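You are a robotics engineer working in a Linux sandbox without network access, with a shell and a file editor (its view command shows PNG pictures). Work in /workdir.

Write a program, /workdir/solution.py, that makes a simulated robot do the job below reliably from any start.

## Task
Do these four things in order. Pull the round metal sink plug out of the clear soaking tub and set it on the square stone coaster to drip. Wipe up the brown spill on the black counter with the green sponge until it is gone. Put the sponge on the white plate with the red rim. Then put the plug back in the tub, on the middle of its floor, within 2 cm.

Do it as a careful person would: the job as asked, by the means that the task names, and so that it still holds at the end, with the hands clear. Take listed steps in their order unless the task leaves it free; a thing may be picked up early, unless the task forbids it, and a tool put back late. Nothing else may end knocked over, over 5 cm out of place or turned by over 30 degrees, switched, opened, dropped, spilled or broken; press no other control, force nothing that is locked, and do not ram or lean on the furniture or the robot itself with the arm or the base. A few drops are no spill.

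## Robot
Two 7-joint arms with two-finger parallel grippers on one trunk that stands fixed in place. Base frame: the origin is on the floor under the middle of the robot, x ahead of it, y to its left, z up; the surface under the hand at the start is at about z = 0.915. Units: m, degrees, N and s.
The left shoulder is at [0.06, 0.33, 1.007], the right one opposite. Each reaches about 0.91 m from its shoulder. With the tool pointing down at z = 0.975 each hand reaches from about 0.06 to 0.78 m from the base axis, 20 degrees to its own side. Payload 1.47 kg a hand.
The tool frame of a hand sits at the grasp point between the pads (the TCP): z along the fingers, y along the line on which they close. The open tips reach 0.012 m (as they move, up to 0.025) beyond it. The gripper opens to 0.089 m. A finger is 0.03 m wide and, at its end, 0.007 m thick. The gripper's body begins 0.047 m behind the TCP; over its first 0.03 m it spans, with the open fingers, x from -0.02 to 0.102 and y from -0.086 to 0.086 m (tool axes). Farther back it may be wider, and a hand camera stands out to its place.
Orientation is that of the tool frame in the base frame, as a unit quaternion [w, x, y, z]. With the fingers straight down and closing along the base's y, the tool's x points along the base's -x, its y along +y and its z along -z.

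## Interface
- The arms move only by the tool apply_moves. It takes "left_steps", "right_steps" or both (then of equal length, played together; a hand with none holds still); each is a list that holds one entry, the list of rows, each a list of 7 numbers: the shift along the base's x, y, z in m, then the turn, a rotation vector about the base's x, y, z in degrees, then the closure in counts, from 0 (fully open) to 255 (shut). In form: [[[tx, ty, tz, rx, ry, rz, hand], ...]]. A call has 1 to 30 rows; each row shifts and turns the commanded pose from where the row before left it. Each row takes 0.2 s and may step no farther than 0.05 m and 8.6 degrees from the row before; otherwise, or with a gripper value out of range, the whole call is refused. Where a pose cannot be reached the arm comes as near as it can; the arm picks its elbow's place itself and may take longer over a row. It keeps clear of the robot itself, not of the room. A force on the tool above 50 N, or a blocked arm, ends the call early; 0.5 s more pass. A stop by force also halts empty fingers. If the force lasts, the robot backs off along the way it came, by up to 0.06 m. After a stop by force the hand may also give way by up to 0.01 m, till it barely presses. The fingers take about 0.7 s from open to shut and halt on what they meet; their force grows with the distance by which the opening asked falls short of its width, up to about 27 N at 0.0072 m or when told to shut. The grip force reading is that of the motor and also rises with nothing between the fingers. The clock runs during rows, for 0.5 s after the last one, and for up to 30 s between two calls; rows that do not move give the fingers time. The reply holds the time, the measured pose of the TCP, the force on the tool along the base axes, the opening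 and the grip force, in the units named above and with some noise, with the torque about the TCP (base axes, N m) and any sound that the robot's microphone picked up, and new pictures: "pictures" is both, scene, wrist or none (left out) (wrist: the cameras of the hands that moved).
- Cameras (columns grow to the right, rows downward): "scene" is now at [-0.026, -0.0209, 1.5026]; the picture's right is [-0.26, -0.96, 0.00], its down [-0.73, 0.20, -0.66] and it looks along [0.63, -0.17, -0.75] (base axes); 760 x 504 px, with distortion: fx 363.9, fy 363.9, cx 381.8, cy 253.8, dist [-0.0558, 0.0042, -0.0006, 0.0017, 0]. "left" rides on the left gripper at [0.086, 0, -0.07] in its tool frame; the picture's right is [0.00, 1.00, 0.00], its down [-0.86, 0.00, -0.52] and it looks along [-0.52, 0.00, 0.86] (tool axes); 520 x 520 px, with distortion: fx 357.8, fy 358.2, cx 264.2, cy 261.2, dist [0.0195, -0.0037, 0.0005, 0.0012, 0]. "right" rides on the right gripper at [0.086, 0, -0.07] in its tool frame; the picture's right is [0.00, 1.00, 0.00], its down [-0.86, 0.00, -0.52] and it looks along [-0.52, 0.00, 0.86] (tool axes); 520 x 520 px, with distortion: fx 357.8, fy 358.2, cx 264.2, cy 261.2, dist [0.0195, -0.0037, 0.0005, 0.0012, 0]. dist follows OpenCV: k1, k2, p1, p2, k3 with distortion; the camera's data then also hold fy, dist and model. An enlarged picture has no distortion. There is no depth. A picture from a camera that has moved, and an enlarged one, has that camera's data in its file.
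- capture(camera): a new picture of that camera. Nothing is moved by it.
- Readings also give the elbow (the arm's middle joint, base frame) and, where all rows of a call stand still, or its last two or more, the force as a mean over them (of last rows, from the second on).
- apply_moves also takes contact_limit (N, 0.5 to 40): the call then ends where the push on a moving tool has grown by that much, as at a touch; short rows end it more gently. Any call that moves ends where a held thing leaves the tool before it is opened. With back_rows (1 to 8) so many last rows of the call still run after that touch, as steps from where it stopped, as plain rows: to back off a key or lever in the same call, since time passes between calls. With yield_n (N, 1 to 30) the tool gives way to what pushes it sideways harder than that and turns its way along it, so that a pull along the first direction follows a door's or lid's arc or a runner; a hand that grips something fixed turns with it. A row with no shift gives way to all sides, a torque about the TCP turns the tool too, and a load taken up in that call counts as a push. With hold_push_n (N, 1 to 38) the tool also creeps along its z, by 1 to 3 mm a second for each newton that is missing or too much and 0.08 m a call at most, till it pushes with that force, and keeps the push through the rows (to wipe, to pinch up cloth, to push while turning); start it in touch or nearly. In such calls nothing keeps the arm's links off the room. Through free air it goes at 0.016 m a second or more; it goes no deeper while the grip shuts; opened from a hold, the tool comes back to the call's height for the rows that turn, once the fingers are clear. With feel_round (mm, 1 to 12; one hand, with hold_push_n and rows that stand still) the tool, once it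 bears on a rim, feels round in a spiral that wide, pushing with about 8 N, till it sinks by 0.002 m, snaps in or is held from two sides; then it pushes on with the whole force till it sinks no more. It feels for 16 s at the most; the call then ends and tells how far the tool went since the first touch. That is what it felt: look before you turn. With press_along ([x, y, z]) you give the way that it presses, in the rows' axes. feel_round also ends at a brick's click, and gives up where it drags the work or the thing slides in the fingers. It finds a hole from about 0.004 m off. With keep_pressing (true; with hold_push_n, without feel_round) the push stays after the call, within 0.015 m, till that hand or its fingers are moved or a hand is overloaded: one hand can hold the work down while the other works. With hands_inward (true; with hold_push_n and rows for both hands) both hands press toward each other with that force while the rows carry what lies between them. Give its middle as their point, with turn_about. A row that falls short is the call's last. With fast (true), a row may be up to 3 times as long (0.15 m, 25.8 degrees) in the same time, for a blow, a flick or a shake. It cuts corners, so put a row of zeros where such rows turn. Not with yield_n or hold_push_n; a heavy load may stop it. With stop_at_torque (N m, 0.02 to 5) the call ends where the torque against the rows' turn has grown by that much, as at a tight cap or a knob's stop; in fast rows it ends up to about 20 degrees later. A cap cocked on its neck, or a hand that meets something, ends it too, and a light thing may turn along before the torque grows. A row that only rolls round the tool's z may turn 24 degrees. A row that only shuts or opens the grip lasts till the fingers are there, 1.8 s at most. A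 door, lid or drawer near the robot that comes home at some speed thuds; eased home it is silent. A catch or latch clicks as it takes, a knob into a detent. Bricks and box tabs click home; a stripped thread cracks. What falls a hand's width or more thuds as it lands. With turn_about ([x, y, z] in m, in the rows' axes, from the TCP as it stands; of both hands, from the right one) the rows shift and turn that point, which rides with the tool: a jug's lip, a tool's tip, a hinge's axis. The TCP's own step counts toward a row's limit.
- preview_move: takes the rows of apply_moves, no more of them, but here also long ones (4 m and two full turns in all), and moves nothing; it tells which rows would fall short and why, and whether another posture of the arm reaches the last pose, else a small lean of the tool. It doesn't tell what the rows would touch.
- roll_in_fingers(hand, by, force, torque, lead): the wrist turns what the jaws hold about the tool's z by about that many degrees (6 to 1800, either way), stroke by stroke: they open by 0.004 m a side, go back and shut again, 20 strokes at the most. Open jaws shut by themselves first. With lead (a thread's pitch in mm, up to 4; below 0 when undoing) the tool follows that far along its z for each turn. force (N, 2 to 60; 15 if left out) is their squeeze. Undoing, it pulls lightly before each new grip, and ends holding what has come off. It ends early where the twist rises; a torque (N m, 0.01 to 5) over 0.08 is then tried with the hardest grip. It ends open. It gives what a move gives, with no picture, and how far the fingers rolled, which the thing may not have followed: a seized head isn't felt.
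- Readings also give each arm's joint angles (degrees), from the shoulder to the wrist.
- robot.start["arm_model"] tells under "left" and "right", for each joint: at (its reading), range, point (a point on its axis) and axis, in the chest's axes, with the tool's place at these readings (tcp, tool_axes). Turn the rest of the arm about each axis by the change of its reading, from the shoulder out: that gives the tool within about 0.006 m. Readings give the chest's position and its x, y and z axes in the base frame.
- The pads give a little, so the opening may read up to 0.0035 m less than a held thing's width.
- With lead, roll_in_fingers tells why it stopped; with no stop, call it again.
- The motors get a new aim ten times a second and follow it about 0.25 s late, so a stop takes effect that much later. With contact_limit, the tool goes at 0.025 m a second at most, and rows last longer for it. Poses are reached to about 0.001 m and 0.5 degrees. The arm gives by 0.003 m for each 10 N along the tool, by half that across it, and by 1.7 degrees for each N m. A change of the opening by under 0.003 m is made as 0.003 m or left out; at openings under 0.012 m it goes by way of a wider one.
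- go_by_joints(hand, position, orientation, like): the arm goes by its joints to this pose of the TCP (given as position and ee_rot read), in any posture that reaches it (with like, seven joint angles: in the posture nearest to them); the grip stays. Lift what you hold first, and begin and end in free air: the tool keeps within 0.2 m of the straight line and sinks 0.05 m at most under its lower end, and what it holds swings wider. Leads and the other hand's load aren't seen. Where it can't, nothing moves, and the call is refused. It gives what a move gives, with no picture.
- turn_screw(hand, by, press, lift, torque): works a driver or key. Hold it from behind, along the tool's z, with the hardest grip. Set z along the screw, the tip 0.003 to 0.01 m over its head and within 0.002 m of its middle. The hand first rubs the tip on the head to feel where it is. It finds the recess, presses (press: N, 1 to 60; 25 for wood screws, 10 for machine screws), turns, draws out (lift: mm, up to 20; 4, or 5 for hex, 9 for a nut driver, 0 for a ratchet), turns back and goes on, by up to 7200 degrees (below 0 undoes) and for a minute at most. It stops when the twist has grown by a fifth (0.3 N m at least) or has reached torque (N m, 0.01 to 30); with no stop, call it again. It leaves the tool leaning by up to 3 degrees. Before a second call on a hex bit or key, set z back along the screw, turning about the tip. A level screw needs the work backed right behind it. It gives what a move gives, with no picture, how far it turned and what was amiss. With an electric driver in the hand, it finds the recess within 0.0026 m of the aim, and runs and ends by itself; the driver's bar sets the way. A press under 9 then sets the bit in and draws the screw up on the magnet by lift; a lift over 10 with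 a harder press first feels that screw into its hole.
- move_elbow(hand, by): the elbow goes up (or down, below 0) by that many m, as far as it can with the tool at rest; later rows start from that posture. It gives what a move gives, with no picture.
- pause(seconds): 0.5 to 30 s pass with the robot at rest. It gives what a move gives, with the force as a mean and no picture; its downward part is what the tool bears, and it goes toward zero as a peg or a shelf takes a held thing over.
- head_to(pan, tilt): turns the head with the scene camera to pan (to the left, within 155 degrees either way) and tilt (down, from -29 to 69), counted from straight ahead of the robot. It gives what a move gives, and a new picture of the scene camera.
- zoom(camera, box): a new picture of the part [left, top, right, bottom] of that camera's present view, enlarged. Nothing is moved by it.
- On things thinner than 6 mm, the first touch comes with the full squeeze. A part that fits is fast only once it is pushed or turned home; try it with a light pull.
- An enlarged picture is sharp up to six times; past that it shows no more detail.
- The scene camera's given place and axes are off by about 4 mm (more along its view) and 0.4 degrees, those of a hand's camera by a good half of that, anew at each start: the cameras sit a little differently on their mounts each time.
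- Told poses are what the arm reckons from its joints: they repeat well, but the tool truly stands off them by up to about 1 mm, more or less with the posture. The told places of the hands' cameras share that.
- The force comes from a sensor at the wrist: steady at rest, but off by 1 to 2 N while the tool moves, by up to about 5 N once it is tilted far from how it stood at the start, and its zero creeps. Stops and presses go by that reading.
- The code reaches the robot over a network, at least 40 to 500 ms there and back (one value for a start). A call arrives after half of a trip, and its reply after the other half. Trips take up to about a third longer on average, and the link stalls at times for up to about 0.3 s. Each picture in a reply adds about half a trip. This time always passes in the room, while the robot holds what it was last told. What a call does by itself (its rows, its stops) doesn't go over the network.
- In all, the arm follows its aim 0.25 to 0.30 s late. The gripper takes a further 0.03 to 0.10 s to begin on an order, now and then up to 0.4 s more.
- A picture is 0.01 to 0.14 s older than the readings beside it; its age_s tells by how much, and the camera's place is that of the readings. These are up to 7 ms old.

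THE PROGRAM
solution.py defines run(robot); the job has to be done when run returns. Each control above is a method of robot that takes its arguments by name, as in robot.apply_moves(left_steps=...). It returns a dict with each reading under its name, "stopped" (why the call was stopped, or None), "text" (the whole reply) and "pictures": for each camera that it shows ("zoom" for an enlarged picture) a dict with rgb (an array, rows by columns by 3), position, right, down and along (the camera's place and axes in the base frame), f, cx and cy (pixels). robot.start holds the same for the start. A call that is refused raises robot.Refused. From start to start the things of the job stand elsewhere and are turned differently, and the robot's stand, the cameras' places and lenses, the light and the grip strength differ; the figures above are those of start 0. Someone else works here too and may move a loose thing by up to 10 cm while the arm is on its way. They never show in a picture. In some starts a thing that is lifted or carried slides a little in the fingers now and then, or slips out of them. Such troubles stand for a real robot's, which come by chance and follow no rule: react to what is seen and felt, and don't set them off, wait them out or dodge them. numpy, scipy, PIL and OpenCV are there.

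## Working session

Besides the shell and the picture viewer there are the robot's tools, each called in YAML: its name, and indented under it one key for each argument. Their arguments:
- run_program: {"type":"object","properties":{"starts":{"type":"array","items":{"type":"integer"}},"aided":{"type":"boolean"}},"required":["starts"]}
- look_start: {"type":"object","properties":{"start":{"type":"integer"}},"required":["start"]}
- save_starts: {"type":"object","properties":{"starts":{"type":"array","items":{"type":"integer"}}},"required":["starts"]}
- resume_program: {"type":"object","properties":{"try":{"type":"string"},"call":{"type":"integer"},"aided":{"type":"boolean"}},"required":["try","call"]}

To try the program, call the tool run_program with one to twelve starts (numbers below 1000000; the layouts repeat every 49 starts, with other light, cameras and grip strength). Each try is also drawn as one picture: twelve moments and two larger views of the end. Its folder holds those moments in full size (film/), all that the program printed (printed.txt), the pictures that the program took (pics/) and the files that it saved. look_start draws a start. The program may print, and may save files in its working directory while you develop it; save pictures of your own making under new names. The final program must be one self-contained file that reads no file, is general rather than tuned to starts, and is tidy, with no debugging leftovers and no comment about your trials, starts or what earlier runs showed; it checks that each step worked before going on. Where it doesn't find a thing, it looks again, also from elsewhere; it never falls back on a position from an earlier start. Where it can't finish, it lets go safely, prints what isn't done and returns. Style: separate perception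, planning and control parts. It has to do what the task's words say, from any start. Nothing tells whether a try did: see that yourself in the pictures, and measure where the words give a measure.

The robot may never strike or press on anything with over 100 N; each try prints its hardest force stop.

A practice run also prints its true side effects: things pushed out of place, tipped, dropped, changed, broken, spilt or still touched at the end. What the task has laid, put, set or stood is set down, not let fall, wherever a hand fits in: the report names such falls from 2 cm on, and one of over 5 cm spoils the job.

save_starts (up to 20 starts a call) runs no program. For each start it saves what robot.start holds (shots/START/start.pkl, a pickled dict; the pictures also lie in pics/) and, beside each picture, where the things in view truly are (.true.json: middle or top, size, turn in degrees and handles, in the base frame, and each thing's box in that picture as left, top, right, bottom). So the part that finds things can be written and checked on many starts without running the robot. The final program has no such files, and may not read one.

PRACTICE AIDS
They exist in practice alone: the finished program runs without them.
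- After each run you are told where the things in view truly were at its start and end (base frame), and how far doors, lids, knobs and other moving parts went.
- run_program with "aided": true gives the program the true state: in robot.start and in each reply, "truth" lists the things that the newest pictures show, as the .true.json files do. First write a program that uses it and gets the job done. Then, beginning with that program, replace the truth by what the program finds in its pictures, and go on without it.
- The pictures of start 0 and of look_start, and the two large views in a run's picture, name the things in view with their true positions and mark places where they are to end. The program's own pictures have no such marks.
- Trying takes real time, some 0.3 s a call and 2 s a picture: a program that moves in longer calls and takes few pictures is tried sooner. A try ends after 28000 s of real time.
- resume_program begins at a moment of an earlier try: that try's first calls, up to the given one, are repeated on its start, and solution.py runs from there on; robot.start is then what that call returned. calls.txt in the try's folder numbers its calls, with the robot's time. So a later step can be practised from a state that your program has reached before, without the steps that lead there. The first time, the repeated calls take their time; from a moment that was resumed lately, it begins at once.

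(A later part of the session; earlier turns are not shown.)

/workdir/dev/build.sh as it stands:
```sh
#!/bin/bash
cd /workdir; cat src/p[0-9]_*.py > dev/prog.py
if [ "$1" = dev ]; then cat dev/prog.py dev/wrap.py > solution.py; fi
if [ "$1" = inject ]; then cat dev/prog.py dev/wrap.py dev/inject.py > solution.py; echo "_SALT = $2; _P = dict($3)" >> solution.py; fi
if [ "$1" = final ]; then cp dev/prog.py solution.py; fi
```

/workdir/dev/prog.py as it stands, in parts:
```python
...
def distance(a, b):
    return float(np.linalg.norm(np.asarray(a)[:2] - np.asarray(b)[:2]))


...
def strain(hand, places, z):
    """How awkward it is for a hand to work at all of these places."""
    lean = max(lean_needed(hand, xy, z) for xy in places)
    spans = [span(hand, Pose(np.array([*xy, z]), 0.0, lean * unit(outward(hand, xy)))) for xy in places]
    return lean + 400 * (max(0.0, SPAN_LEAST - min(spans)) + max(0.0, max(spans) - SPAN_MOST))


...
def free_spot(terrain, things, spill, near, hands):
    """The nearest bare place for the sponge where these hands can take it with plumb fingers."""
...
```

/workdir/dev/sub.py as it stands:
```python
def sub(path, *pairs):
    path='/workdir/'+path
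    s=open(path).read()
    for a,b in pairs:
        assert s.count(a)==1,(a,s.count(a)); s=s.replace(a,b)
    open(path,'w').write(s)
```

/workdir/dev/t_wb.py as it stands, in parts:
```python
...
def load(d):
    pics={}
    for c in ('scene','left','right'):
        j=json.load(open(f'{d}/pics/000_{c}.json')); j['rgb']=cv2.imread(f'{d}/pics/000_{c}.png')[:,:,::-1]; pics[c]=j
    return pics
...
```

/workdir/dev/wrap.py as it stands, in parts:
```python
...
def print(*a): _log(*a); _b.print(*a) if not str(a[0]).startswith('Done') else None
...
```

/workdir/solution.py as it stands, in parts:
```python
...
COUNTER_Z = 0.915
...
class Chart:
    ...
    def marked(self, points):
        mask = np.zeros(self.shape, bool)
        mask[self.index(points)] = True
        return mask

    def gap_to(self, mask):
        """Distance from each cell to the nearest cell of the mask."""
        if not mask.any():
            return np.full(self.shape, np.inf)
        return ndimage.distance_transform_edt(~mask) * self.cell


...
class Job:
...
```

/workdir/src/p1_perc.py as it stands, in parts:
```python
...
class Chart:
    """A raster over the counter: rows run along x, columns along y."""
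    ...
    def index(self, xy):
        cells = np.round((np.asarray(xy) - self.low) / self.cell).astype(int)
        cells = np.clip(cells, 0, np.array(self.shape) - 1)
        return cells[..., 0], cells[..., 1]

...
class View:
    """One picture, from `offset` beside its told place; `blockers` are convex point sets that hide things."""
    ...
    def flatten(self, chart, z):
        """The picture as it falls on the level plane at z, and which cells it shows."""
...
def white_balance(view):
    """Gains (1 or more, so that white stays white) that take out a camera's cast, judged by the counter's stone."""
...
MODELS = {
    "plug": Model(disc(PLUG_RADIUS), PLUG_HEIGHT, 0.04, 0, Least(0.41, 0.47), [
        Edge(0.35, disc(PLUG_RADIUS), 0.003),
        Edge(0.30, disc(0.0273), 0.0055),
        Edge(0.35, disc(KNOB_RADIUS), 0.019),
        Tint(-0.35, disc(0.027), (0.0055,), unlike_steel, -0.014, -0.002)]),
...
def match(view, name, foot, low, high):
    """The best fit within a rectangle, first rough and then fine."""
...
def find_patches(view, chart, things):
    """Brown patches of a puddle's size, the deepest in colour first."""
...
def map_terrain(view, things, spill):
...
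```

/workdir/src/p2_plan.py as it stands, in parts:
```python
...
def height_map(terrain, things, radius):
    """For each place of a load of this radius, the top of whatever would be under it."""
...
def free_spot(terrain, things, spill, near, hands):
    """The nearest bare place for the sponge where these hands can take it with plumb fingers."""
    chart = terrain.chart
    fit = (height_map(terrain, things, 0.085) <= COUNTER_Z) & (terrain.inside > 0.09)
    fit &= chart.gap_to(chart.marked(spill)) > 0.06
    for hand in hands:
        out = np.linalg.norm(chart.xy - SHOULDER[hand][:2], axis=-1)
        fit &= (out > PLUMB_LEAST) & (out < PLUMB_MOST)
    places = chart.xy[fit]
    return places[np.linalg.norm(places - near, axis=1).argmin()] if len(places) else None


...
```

```bash
cd /workdir/dev; cat > t_survey.py <<'E'
import os; os.environ['OMP_NUM_THREADS']='1'; os.environ['OPENBLAS_NUM_THREADS']='1'
import glob,json,sys,pickle,multiprocessing as mp
import numpy as np, cv2, prog as P
cv2.setNumThreads(1)
def pic(f):
    j=json.load(open(f[:-4]+'.json')); j['rgb']=cv2.imread(f)[:,:,::-1]; return j
def job(d):
    sc=sorted(glob.glob(d+'/pics/*_scene.png'))
    g=P.white_balance(P.View(pic(sc[0]))); p=pic(sc[1]); p['rgb']=np.minimum(p['rgb']*g,255); v=P.View(p)
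    things=[P.match(v,n,P.COUNTER_Z,P.WORK_LOW,P.WORK_HIGH) for n in ('plate','coaster','sponge','tub')]
    sp=things[2].xy; s='%-13s g%s '%(os.path.basename(d),g.round(2))+' '.join('%s %.2f%s'%(t.name[:3],t.score,'!' if t.score<P.MODELS[t.name].least.elsewhere else ' ') for t in things)
    true=None; tag=''
    for q in P.find_patches(v,P.Chart(P.WORK_LOW,P.WORK_HIGH,0.003),things):
        if min(P.strain(h,[q.middle],P.COUNTER_Z+0.03) for h in P.SIDE)>0: continue
        ok=P.distance(q.middle,sp-[0.255,0])<0.04; tag+='T' if ok else 'f'
        if ok: true=q
    if true is None: return s+' NOSPILL',None
    T=P.map_terrain(v,things,true.points); ch=T.chart
    edge=ch.xy[T.inside>0][:,0].min(); oth=[t for t in things if t.name!='sponge']
    a=P.free_spot(T,oth,true.points,sp,{'left'}); b=P.free_spot(T,oth,true.points,sp,set(P.SIDE))
    s+=' %-4s edge %+.3f in %.2f spots %s %s'%(tag,edge-(sp[0]-0.48),T.inside[ch.index(sp)],None if a is None else a.round(2),None if b is None else b.round(2))
    im=v.flatten(ch,P.COUNTER_Z)[0]; im[T.clutter]=0.4*im[T.clutter]+(150,0,0); im[(T.inside>0)&(T.inside<0.008)]=(0,255,0)
    for q,c in ((a,(255,255,0)),(b,(0,255,255))):
        if q is not None: i,j=ch.index(q); im[i-2:i+3,j-2:j+3]=c
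    im=np.ascontiguousarray(im[::-1,::-1,::-1].astype(np.uint8)); cv2.putText(im,d.split('start')[-1],(2,170),0,0.5,(0,255,255),1)
    return s,im
if __name__=='__main__':
    seen={}; 
    for p in sys.argv[1:]:
        for d in glob.glob(f'../runs/{p}_*'): seen[int(d.split('start')[-1])]=d
    with mp.Pool(2) as p: R=p.map(job,[seen[k] for k in sorted(seen)])
    for s,_ in R: print(s)
    ims=[im for _,im in R if im is not None]; n=8
    while len(ims)%n: ims.append(ims[0]*0)
    cv2.imwrite('m1.png',np.vstack([np.hstack(ims[i:i+n]) for i in range(0,len(ims),n)]))
E
time python t_survey.py 008 009 011 012 013 014 015 017
```

```text
009_start0    g[1.02 1.04 1.  ] pla 0.79  coa 0.86  spo 0.74  tub 0.59  Tf   edge -0.009 in 0.38 spots [0.68 0.29] [0.5  0.16]
009_start1    g[1.03 1.01 1.  ] pla 0.75  coa 0.86  spo 0.65  tub 0.66  Tf   edge -0.019 in 0.40 spots [0.7  0.24] [0.52 0.14]
009_start2    g[1.09 1.06 1.  ] pla 0.85  coa 0.86  spo 0.72  tub 0.64  Tf   edge +0.003 in 0.36 spots [0.71 0.25] [0.39 0.24]
009_start3    g[1.04 1.   1.01] pla 0.88  coa 0.94  spo 0.80  tub 0.66  Tf   edge -0.009 in 0.38 spots [0.71 0.23] [0.52 0.13]
009_start5    g[1.01 1.   1.13] pla 0.90  coa 0.84  spo 0.78  tub 0.53  Tf   edge -0.004 in 0.39 spots [0.71 0.23] [0.54 0.12]
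011_start6    g[1.   1.02 1.09] pla 0.88  coa 0.84  spo 0.77  tub 0.55  Tf   edge -0.005 in 0.45 spots [0.68 0.19] [0.35 0.11]
011_start7    g[1.   1.01 1.05] pla 0.89  coa 0.92  spo 0.79  tub 0.58  Tf   edge -0.001 in 0.42 spots [0.68 0.23] [0.56 0.09]
008_start8    g[1.   1.   1.03] pla 0.78  coa 0.91  spo 0.74  tub 0.59  T    edge -0.010 in 0.38 spots [0.69 0.28] [0.52 0.14]
014_start9    g[1.07 1.03 1.  ] pla 0.94  coa 0.99  spo 0.85  tub 0.52  Tf   edge -0.001 in 0.42 spots [0.66 0.18] [0.57 0.08]
009_start10   g[1.03 1.01 1.  ] pla 0.83  coa 0.83  spo 0.75  tub 0.65  Tf   edge -0.005 in 0.38 spots [0.68 0.28] [0.5  0.16]
011_start11   g[1.01 1.   1.01] pla 0.85  coa 0.97  spo 0.76  tub 0.62  Tf   edge -0.002 in 0.46 spots [0.68 0.18] [0.57 0.08]
011_start12   g[1.02 1.   1.02] pla 0.82  coa 0.87  spo 0.70  tub 0.45! Tf   edge -0.017 in 0.37 spots [0.71 0.25] [0.36 0.25]
011_start13   g[1.   1.05 1.1 ] pla 0.86  coa 0.90  spo 0.75  tub 0.46! Tf   edge -0.011 in 0.42 spots [0.7 0.2] [0.41 0.1 ]
009_start14   g[1.01 1.   1.01] pla 0.81  coa 0.86  spo 0.67  tub 0.45! Tf   edge -0.022 in 0.34 spots [0.71 0.25] [0.42 0.22]
011_start15   g[1.   1.   1.04] pla 0.74  coa 0.95  spo 0.63  tub 0.48  Tf   edge -0.027 in 0.29 spots [0.71 0.29] [0.4  0.12]
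011_start16   g[1.06 1.04 1.  ] pla 0.73  coa 0.91  spo 0.65  tub 0.63  Tf   edge -0.012 in 0.37 spots [0.71 0.25] [0.53 0.13]
009_start17   g[1.05 1.03 1.  ] pla 0.82  coa 0.85  spo 0.74  tub 0.47  Tf   edge -0.005 in 0.38 spots [0.71 0.23] [0.4  0.15]
009_start18   g[1.03 1.   1.02] pla 0.76  coa 0.88  spo 0.65  tub 0.70  Tf   edge -0.009 in 0.37 spots [0.71 0.25] [0.5  0.13]
011_start19   g[1.06 1.02 1.  ] pla 0.82  coa 0.87  spo 0.73  tub 0.58  Tf   edge -0.009 in 0.42 spots [0.68 0.23] [0.53 0.13]
011_start20   g[1.08 1.05 1.  ] pla 0.84  coa 0.87  spo 0.70  tub 0.51  Tf   edge -0.007 in 0.38 spots [0.7 0.2] [ 0.43 -0.06]
011_start21   g[1.01 1.   1.09] pla 0.81  coa 0.84  spo 0.69  tub 0.64  Tf   edge -0.016 in 0.34 spots [0.71 0.28] [0.4  0.22]
017_start22   g[1.   1.02 1.04] pla 0.81  coa 0.88  spo 0.70  tub 0.51  Tf   edge -0.007 in 0.33 spots [0.71 0.25] [ 0.45 -0.05]
008_start23   g[1.14 1.06 1.  ] pla 0.82  coa 0.87  spo 0.70  tub 0.58  T    edge -0.005 in 0.38 spots [0.71 0.23] [0.57 0.08]
008_start24   g[1.05 1.02 1.  ] pla 0.86  coa 0.83  spo 0.80  tub 0.47! Tf   edge -0.007 in 0.42 spots [0.68 0.23] [0.52 0.14]
009_start25   g[1.04 1.01 1.  ] pla 0.78  coa 0.95  spo 0.65  tub 0.54  Tf   edge -0.007 in 0.45 spots [0.68 0.19] [0.57 0.09]
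009_start26   g[1.04 1.   1.  ] pla 0.92  coa 0.86  spo 0.73  tub 0.48  Tf   edge -0.002 in 0.35 spots [0.71 0.25] [0.42 0.21]
008_start27   g[1.07 1.03 1.  ] pla 0.82  coa 0.98  spo 0.72  tub 0.48  Tf   edge -0.008 in 0.41 spots [0.69 0.23] [0.37 0.14]
011_start28   g[1.   1.02 1.01] pla 0.78  coa 0.92  spo 0.72  tub 0.57  Tf   edge -0.015 in 0.37 spots [0.7  0.29] [0.56 0.09]
011_start29   g[1.   1.02 1.08] pla 0.77  coa 0.86  spo 0.75  tub 0.43! Tf   edge -0.011 in 0.30 spots [0.71 0.29] None
015_start30   g[1.08 1.06 1.  ] pla 0.82  coa 0.86  spo 0.70  tub 0.62  Tf   edge -0.010 in 0.38 spots [0.71 0.23] [0.38 0.21]
015_start31   g[1.   1.01 1.06] pla 0.78  coa 0.89  spo 0.66  tub 0.43! Tf   edge -0.150 in 0.34 spots [0.71 0.29] [0.61 0.03]
015_start32   g[1.03 1.   1.  ] pla 0.84  coa 0.94  spo 0.75  tub 0.48  Tf   edge -0.016 in 0.33 spots [0.71 0.29] [0.6  0.05]
017_start33   g[1.01 1.   1.02] pla 0.81  coa 0.83  spo 0.70  tub 0.59  T    edge +0.001 in 0.26 spots [0.71 0.34] [ 0.59 -0.02]
015_start34   g[1.01 1.01 1.  ] pla 0.78  coa 0.94  spo 0.73  tub 0.59  T    edge -0.010 in 0.38 spots [0.68 0.29] [0.52 0.14]
015_start35   g[1.   1.02 1.05] pla 0.86  coa 0.90  spo 0.82  tub 0.50  Tf   edge -0.010 in 0.45 spots [0.68 0.18] [0.57 0.08]
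015_start36   g[1.04 1.03 1.  ] pla 0.74  coa 0.84  spo 0.68  tub 0.58  T    edge -0.012 in 0.41 spots [0.7 0.2] [0.42 0.1 ]
015_start37   g[1.01 1.   1.03] pla 0.92  coa 0.91  spo 0.76  tub 0.54  Tf   edge -0.008 in 0.41 spots [0.7 0.2] [0.62 0.02]
015_start38   g[1.   1.02 1.07] pla 0.79  coa 0.84  spo 0.72  tub 0.63  Tf   edge -0.009 in 0.30 spots [0.71 0.29] [0.51 0.15]
015_start39   g[1.03 1.01 1.  ] pla 0.92  coa 0.96  spo 0.71  tub 0.64  Tf   edge -0.001 in 0.42 spots [0.68 0.23] [0.55 0.11]
012_start49   g[1.   1.02 1.03] pla 0.74  coa 0.85  spo 0.69  tub 0.59  Tf   edge -0.016 in 0.37 spots [0.69 0.29] [0.51 0.15]
012_start50   g[1.07 1.05 1.  ] pla 0.81  coa 0.85  spo 0.68  tub 0.64  Tf   edge +0.004 in 0.42 spots [0.67 0.23] [0.52 0.14]
012_start52   g[1.14 1.08 1.  ] pla 0.79  coa 0.93  spo 0.68  tub 0.62  Tf   edge +0.003 in 0.40 spots [0.71 0.22] [0.53 0.13]
012_start53   g[1.11 1.04 1.  ] pla 0.90  coa 0.89  spo 0.78  tub 0.45! Tf   edge -0.001 in 0.39 spots [0.71 0.23] [0.39 0.16]
012_start58   g[1.   1.03 1.08] pla 0.89  coa 0.99  spo 0.75  tub 0.50  Tf   edge -0.010 in 0.44 spots [0.69 0.19] [0.6  0.05]
012_start63   g[1.   1.   1.05] pla 0.85  coa 0.84  spo 0.70  tub 0.46! Tf   edge -0.005 in 0.35 spots [0.71 0.25] [0.42 0.21]
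012_start64   g[1.   1.   1.03] pla 0.82  coa 0.95  spo 0.72  tub 0.52  Tf   edge -0.012 in 0.30 spots [0.71 0.29] [0.4  0.12]
012_start69   g[1.   1.02 1.11] pla 0.83  coa 0.86  spo 0.75  tub 0.48  Tf   edge -0.011 in 0.39 spots [0.7 0.2] [0.39 0.24]
017_start71   g[1.02 1.01 1.  ] pla 0.80  coa 0.86  spo 0.67  tub 0.53  Tff  edge -0.004 in 0.32 spots [0.71 0.25] [ 0.45 -0.04]
013_start73   g[1.   1.   1.03] pla 0.86  coa 0.83  spo 0.74  tub 0.47  Tf   edge -0.004 in 0.41 spots [0.68 0.24] [0.51 0.15]
013_start76   g[1.   1.   1.07] pla 0.90  coa 0.97  spo 0.80  tub 0.48  Tf   edge -0.005 in 0.41 spots [0.68 0.23] [0.37 0.13]
012_start78   g[1.08 1.03 1.  ] pla 0.78  coa 0.86  spo 0.70  tub 0.47  Tf   edge -0.011 in 0.30 spots [0.71 0.29] None
017_start82   g[1.14 1.03 1.  ] pla 0.86  coa 0.82  spo 0.73  tub 0.54  T    edge +0.008 in 0.27 spots [0.71 0.31] [ 0.59 -0.02]
013_start98   g[1.01 1.   1.06] pla 0.85  coa 0.86  spo 0.80  tub 0.63  Tf   edge -0.008 in 0.38 spots [0.68 0.28] [0.5  0.16]
013_start100  g[1.01 1.   1.  ] pla 0.74  coa 0.87  spo 0.68  tub 0.65  Tf   edge -0.009 in 0.35 spots [0.71 0.25] [ 0.52 -0.05]
013_start103  g[1.   1.03 1.1 ] pla 0.90  coa 0.85  spo 0.79  tub 0.54  Tf   edge -0.005 in 0.38 spots [0.71 0.23] [0.54 0.12]
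013_start106  g[1.   1.01 1.03] pla 0.80  coa 0.91  spo 0.71  tub 0.59  T    edge -0.015 in 0.37 spots [0.69 0.29] [0.51 0.15]
013_start109  g[1.02 1.   1.  ] pla 0.87  coa 0.98  spo 0.70  tub 0.65  Tf   edge -0.001 in 0.46 spots [0.67 0.18] [0.57 0.08]
013_start112  g[1.01 1.   1.02] pla 0.87  coa 0.84  spo 0.76  tub 0.46! Tf   edge -0.005 in 0.35 spots [0.71 0.25] [0.42 0.22]
014_start115  g[1.   1.15 1.22] pla 0.83  coa 0.84  spo 0.71  tub 0.54  Tf   edge -0.011 in 0.38 spots [0.71 0.23] [0.41 0.15]
013_start118  g[1. 1. 1.] pla 0.77  coa 0.85  spo 0.64  tub 0.51  Tf   edge -0.009 in 0.38 spots [0.7 0.2] [ 0.44 -0.06]
013_start121  g[1.04 1.03 1.  ] pla 0.84  coa 0.87  spo 0.69  tub 0.57  T    edge -0.020 in 0.36 spots [0.71 0.25] [0.57 0.08]
013_start124  g[1.08 1.06 1.  ] pla 0.89  coa 0.85  spo 0.71  tub 0.46! Tf   edge -0.005 in 0.36 spots [0.71 0.23] [0.42 0.21]
017_start131  g[1.   1.03 1.06] pla 0.79  coa 0.82  spo 0.71  tub 0.57  T    edge -0.009 in 0.26 spots [0.71 0.33] [ 0.59 -0.02]
014_start149  g[1.05 1.01 1.  ] pla 0.75  coa 0.86  spo 0.67  tub 0.65  T    edge -0.011 in 0.34 spots [0.71 0.25] [ 0.53 -0.04]
014_start153  g[1.09 1.   1.  ] pla 0.78  coa 0.87  spo 0.64  tub 0.51  Tf   edge -0.007 in 0.45 spots [0.68 0.19] [0.53 0.13]
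014_start157  g[1.   1.03 1.06] pla 0.80  coa 0.88  spo 0.75  tub 0.63  Tf   edge -0.011 in 0.38 spots [0.68 0.28] [0.5  0.16]
014_start158  g[1.01 1.   1.04] pla 0.84  coa 0.97  spo 0.67  tub 0.58  Tf   edge -0.010 in 0.44 spots [0.68 0.19] [0.57 0.08]
014_start160  g[1.   1.01 1.03] pla 0.91  coa 0.91  spo 0.82  tub 0.54  Tf   edge -0.012 in 0.42 spots [0.7 0.2] [0.4  0.11]
014_start166  g[1.06 1.05 1.  ] pla 0.84  coa 0.88  spo 0.71  tub 0.58  Tf   edge -0.005 in 0.42 spots [0.67 0.23] [0.52 0.14]
014_start167  g[1.   1.03 1.05] pla 0.87  coa 0.86  spo 0.79  tub 0.53  Tf   edge -0.008 in 0.39 spots [0.7 0.2] [0.41 0.23]
014_start170  g[1.   1.04 1.09] pla 0.84  coa 0.87  spo 0.70  tub 0.57  T    edge -0.008 in 0.38 spots [0.71 0.23] [0.57 0.08]
014_start172  g[1.   1.03 1.07] pla 0.83  coa 0.93  spo 0.80  tub 0.54  Tf   edge -0.007 in 0.42 spots [0.68 0.17] [0.57 0.08]
real	4m22.309s
user	8m34.242s
sys	0m1.117s
```

View /workdir/dev/m1.png

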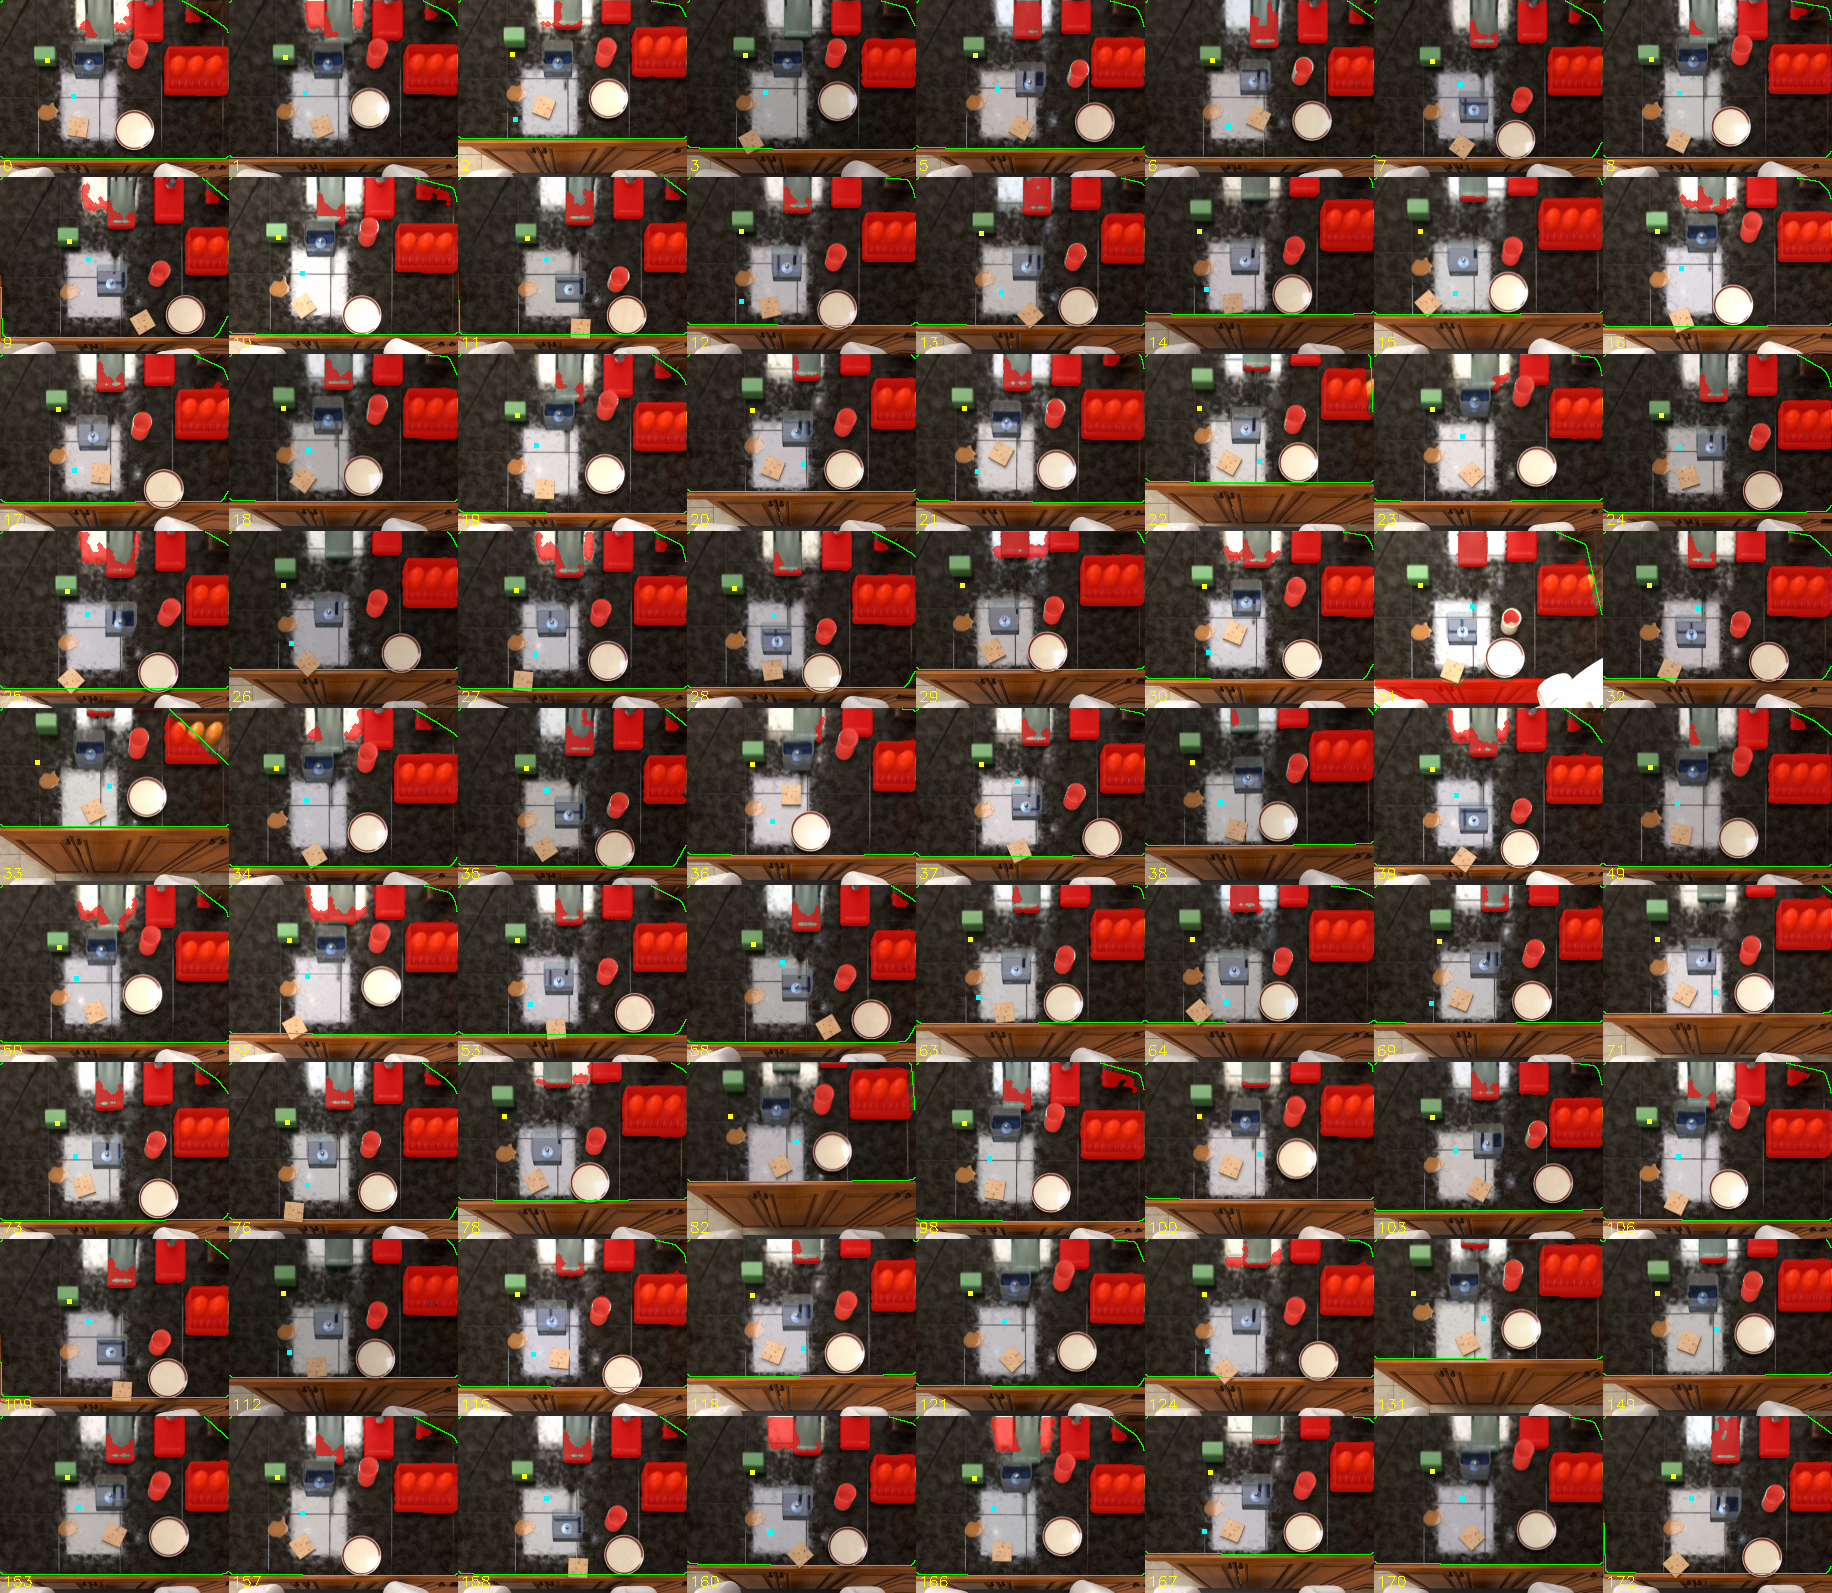

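```bash
cd /workdir/dev; python - <<'E'
from sub import sub
sub('src/p2_plan.py',
('''    fit = (height_map(terrain, things, 0.085) <= COUNTER_Z) & (terrain.inside > 0.09)
    fit &= chart.gap_to(chart.marked(spill)) > 0.06
''','''    fit = (height_map(terrain, things, 0.07) <= COUNTER_Z) & (height_map(terrain, things, 0.085) < COUNTER_Z + 0.025)
    fit &= (terrain.inside > 0.08) & (chart.gap_to(chart.marked(spill)) > 0.06)
'''))
E
cd ..; dev/build.sh dev; cd dev; python lint.py; cat >> ../solution.py <<'E'
_pg = plug_grasp
_FORCE = [0.0]
def plug_grasp(hand, plug, lean): return _pg(hand, plug, max(lean, _FORCE[0]))
_wipe = Job.put_plug
def _put(self, base, tol):
    if self.spill.mean(axis=0)[0] < 0.55: _FORCE[0] = 25.0
    return _wipe(self, base, tol)
Job.put_plug = _put
E
```

```text
undefined {}
unused ['run']
odd attrs []
long [] 1435 lines
```

run_program:
  starts: [33,82,180,229,278,120,31,57]
  aided: true

```text
start 33: the program ran to its end; ended at 270 s after 115 calls; force stops 0; side effects: none; picture: runs/019_start33/film.png
truly, at the start (base frame, m): plug middle [0.731, 0.07, 0.932], turned -90.0 degrees; travertine coaster middle [0.465, 0.055, 0.919], turned -64.0 degrees; green sponge middle [0.88, 0.28, 0.93]; side plate middle [0.521, -0.204, 0.925], turned -57.0 degrees; soak tub top [0.731, 0.07, 0.919], turned -90.0 degrees
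truly, at the end (base frame, m): plug middle [0.732, 0.07, 0.932], turned -93.0 degrees; travertine coaster middle [0.465, 0.055, 0.919], turned -64.0 degrees; green sponge middle [0.522, -0.206, 0.936]; side plate middle [0.521, -0.204, 0.925], turned -57.0 degrees; soak tub top [0.731, 0.07, 0.919], turned -90.0 degrees
Trying again: the plug is not in the fingers.

start 82: the program ran to its end; ended at 259 s after 92 calls; force stops 0; side effects: none; picture: runs/019_start82/film.png
truly, at the start (base frame, m): plug middle [0.731, 0.07, 0.932], turned -90.0 degrees; travertine coaster middle [0.465, 0.055, 0.919], turned -64.0 degrees; green sponge middle [0.88, 0.28, 0.93]; side plate middle [0.521, -0.204, 0.925], turned -57.0 degrees; soak tub top [0.731, 0.07, 0.919], turned -90.0 degrees
truly, at the end (base frame, m): plug middle [0.733, 0.069, 0.932], turned -92.0 degrees; travertine coaster middle [0.465, 0.055, 0.919], turned -64.0 degrees; green sponge middle [0.521, -0.206, 0.936]; side plate middle [0.521, -0.204, 0.925], turned -57.0 degrees; soak tub top [0.731, 0.07, 0.919], turned -90.0 degrees

start 180: the program ran to its end; ended at 239 s after 92 calls; force stops 0; side effects: none; picture: runs/019_start180/film.png
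truly, at the start (base frame, m): plug middle [0.731, 0.07, 0.932], turned -90.0 degrees; travertine coaster middle [0.465, 0.055, 0.919], turned -64.0 degrees; green sponge middle [0.88, 0.28, 0.93]; side plate middle [0.521, -0.204, 0.925], turned -57.0 degrees; soak tub top [0.731, 0.07, 0.919], turned -90.0 degrees; soaking tub middle [0.731, 0.07, 0.945], turned -90.0 degrees
truly, at the end (base frame, m): plug middle [0.731, 0.067, 0.932], turned -90.0 degrees; travertine coaster middle [0.465, 0.055, 0.919], turned -64.0 degrees; green sponge middle [0.522, -0.207, 0.936]; side plate middle [0.521, -0.204, 0.925], turned -57.0 degrees; soak tub top [0.731, 0.07, 0.919], turned -90.0 degrees

start 229: the program ran to its end; ended at 251 s after 92 calls; force stops 0; side effects: none; picture: runs/019_start229/film.png
truly, at the start (base frame, m): plug middle [0.731, 0.07, 0.932], turned -90.0 degrees; travertine coaster middle [0.465, 0.055, 0.919], turned -64.0 degrees; green sponge middle [0.88, 0.28, 0.93]; side plate middle [0.521, -0.204, 0.925], turned -57.0 degrees; soak tub top [0.731, 0.07, 0.919], turned -90.0 degrees; soaking tub middle [0.731, 0.07, 0.945], turned -90.0 degrees
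truly, at the end (base frame, m): plug middle [0.731, 0.068, 0.932], turned -93.0 degrees; travertine coaster middle [0.465, 0.055, 0.919], turned -64.0 degrees; green sponge middle [0.524, -0.206, 0.936]; side plate middle [0.521, -0.204, 0.925], turned -57.0 degrees; soak tub top [0.731, 0.07, 0.919], turned -90.0 degrees

start 278: the program ran to its end; ended at 232 s after 92 calls; force stops 0; side effects: none; picture: runs/019_start278/film.png
truly, at the start (base frame, m): plug middle [0.731, 0.07, 0.932], turned -90.0 degrees; travertine coaster middle [0.465, 0.055, 0.919], turned -64.0 degrees; green sponge middle [0.88, 0.28, 0.93]; side plate middle [0.521, -0.204, 0.925], turned -57.0 degrees; soak tub top [0.731, 0.07, 0.919], turned -90.0 degrees
truly, at the end (base frame, m): plug middle [0.73, 0.068, 0.932], turned -91.0 degrees; travertine coaster middle [0.465, 0.055, 0.919], turned -64.0 degrees; green sponge middle [0.52, -0.209, 0.936]; side plate middle [0.521, -0.204, 0.925], turned -57.0 degrees; soak tub top [0.731, 0.07, 0.919], turned -90.0 degrees

start 120: the program ran to its end; ended at 270 s after 114 calls; force stops 0; side effects: none; picture: runs/019_start120/film.png
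truly, at the start (base frame, m): plug middle [0.584, 0.02, 0.932], turned -90.0 degrees; travertine coaster middle [0.432, 0.103, 0.919], turned -29.0 degrees; green sponge middle [0.83, 0.23, 0.93]; side plate middle [0.426, -0.233, 0.925], turned 23.0 degrees; soak tub top [0.584, 0.02, 0.919], turned -90.0 degrees; soaking tub middle [0.584, 0.02, 0.945], turned -90.0 degrees; nut dish middle [0.624, -0.21, 0.938], turned -90.0 degrees
truly, at the end (base frame, m): plug middle [0.58, 0.016, 0.932], turned -96.0 degrees; travertine coaster middle [0.432, 0.103, 0.919], turned -29.0 degrees; green sponge middle [0.425, -0.233, 0.936]; side plate middle [0.426, -0.233, 0.925], turned 23.0 degrees; soak tub top [0.584, 0.02, 0.919], turned -90.0 degrees

start 31: the program ran to its end; ended at 176 s after 103 calls; force stops 0; side effects: none; picture: runs/019_start31/film.png
truly, at the start (base frame, m): plug middle [0.458, 0.07, 0.932], turned -90.0 degrees; travertine coaster middle [0.275, 0.122, 0.919], turned 159.0 degrees; green sponge middle [0.73, 0.28, 0.93]; side plate middle [0.331, -0.133, 0.925], turned 0.0 degrees; soak tub top [0.458, 0.07, 0.919], turned -90.0 degrees; soaking tub middle [0.458, 0.07, 0.945], turned -90.0 degrees; nut dish middle [0.498, -0.16, 0.938], turned -90.0 degrees; pecan in its shell middle [0.595, -0.335, 0.931], turned -90.0 degrees
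truly, at the end (base frame, m): plug middle [0.47, 0.111, 0.932], turned -92.0 degrees; travertine coaster middle [0.275, 0.122, 0.919], turned 159.0 degrees; green sponge middle [0.73, 0.28, 0.93]; side plate middle [0.331, -0.133, 0.925], turned 0.0 degrees; soak tub top [0.461, 0.084, 0.919], turned -92.0 degrees
Trying again: the fingers met something above the plug.
Trying again: the fingers met something above the plug.
Trying again: the fingers met something above the plug.
Trying again: the fingers met something above the plug.
Trying again: the fingers met something above the plug.
Trying again: the fingers met something above the plug.
Trying again: the fingers met something above the plug.
Trying again: the fingers met something above the plug.
Trying again: the fingers met something above the plug.
Trying again: the fingers met something above the plug.
Trying again: the fingers met something above the plug.
Trying again: the fingers met something above the plug.
Trying again: the fingers met something above the plug.
Trying again: the fingers met something above the plug.
Trying again: the fingers met something above the plug.
Not done: setting the plug on the coaster, wiping up the spill, putting the sponge on the plate, putting the plug back in the tub, checking the result (too many attempts failed).

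start 57: the program ran to its end; ended at 220 s after 90 calls; force stops 0; side effects: none; picture: runs/019_start57/film.png
truly, at the start (base frame, m): plug middle [0.648, 0.07, 0.932], turned -90.0 degrees; travertine coaster middle [0.272, 0.144, 0.919], turned 155.0 degrees; green sponge middle [0.68, 0.28, 0.93]; side plate middle [0.333, -0.11, 0.925], turned -146.0 degrees; soak tub top [0.648, 0.07, 0.919], turned -90.0 degrees; pecan in its shell middle [0.545, -0.463, 0.931], turned -82.0 degrees; pecan in its shell middle [0.545, -0.495, 0.931], turned -94.0 degrees; pecan in its shell middle [0.545, -0.431, 0.931], turned -92.0 degrees; pecan in its shell middle [0.545, -0.527, 0.931], turned -94.0 degrees; pecan in its shell middle [0.545, -0.399, 0.931], turned -96.0 degrees; pecan in its shell middle [0.545, -0.559, 0.931], turned -82.0 degrees; pecan in its shell middle [0.545, -0.367, 0.931], turned -83.0 degrees; pecan in its shell middle [0.545, -0.335, 0.931], turned -90.0 degrees; wooden fruit tray middle [0.6, -0.45, 0.932], turned -90.0 degrees; orange half middle [0.635, -0.443, 0.939], turned -90.0 degrees; orange half middle [0.635, -0.531, 0.939], turned -90.0 degrees
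truly, at the end (base frame, m): plug middle [0.648, 0.066, 0.932], turned -95.0 degrees; travertine coaster middle [0.272, 0.144, 0.919], turned 155.0 degrees; green sponge middle [0.333, -0.112, 0.936]; side plate middle [0.333, -0.11, 0.925], turned -146.0 degrees; soak tub top [0.648, 0.07, 0.919], turned -90.0 degrees
truly, parts that move: citrus press lever turns from 0 (shut) to 92 (open) degrees: 0 at the start, 0 to 0 on the way, 0 at the end; pecan cracker lever turns from 0 (shut) to 92 (open) degrees: 0 at the start, 0 to 0 on the way, 0 at the end
```

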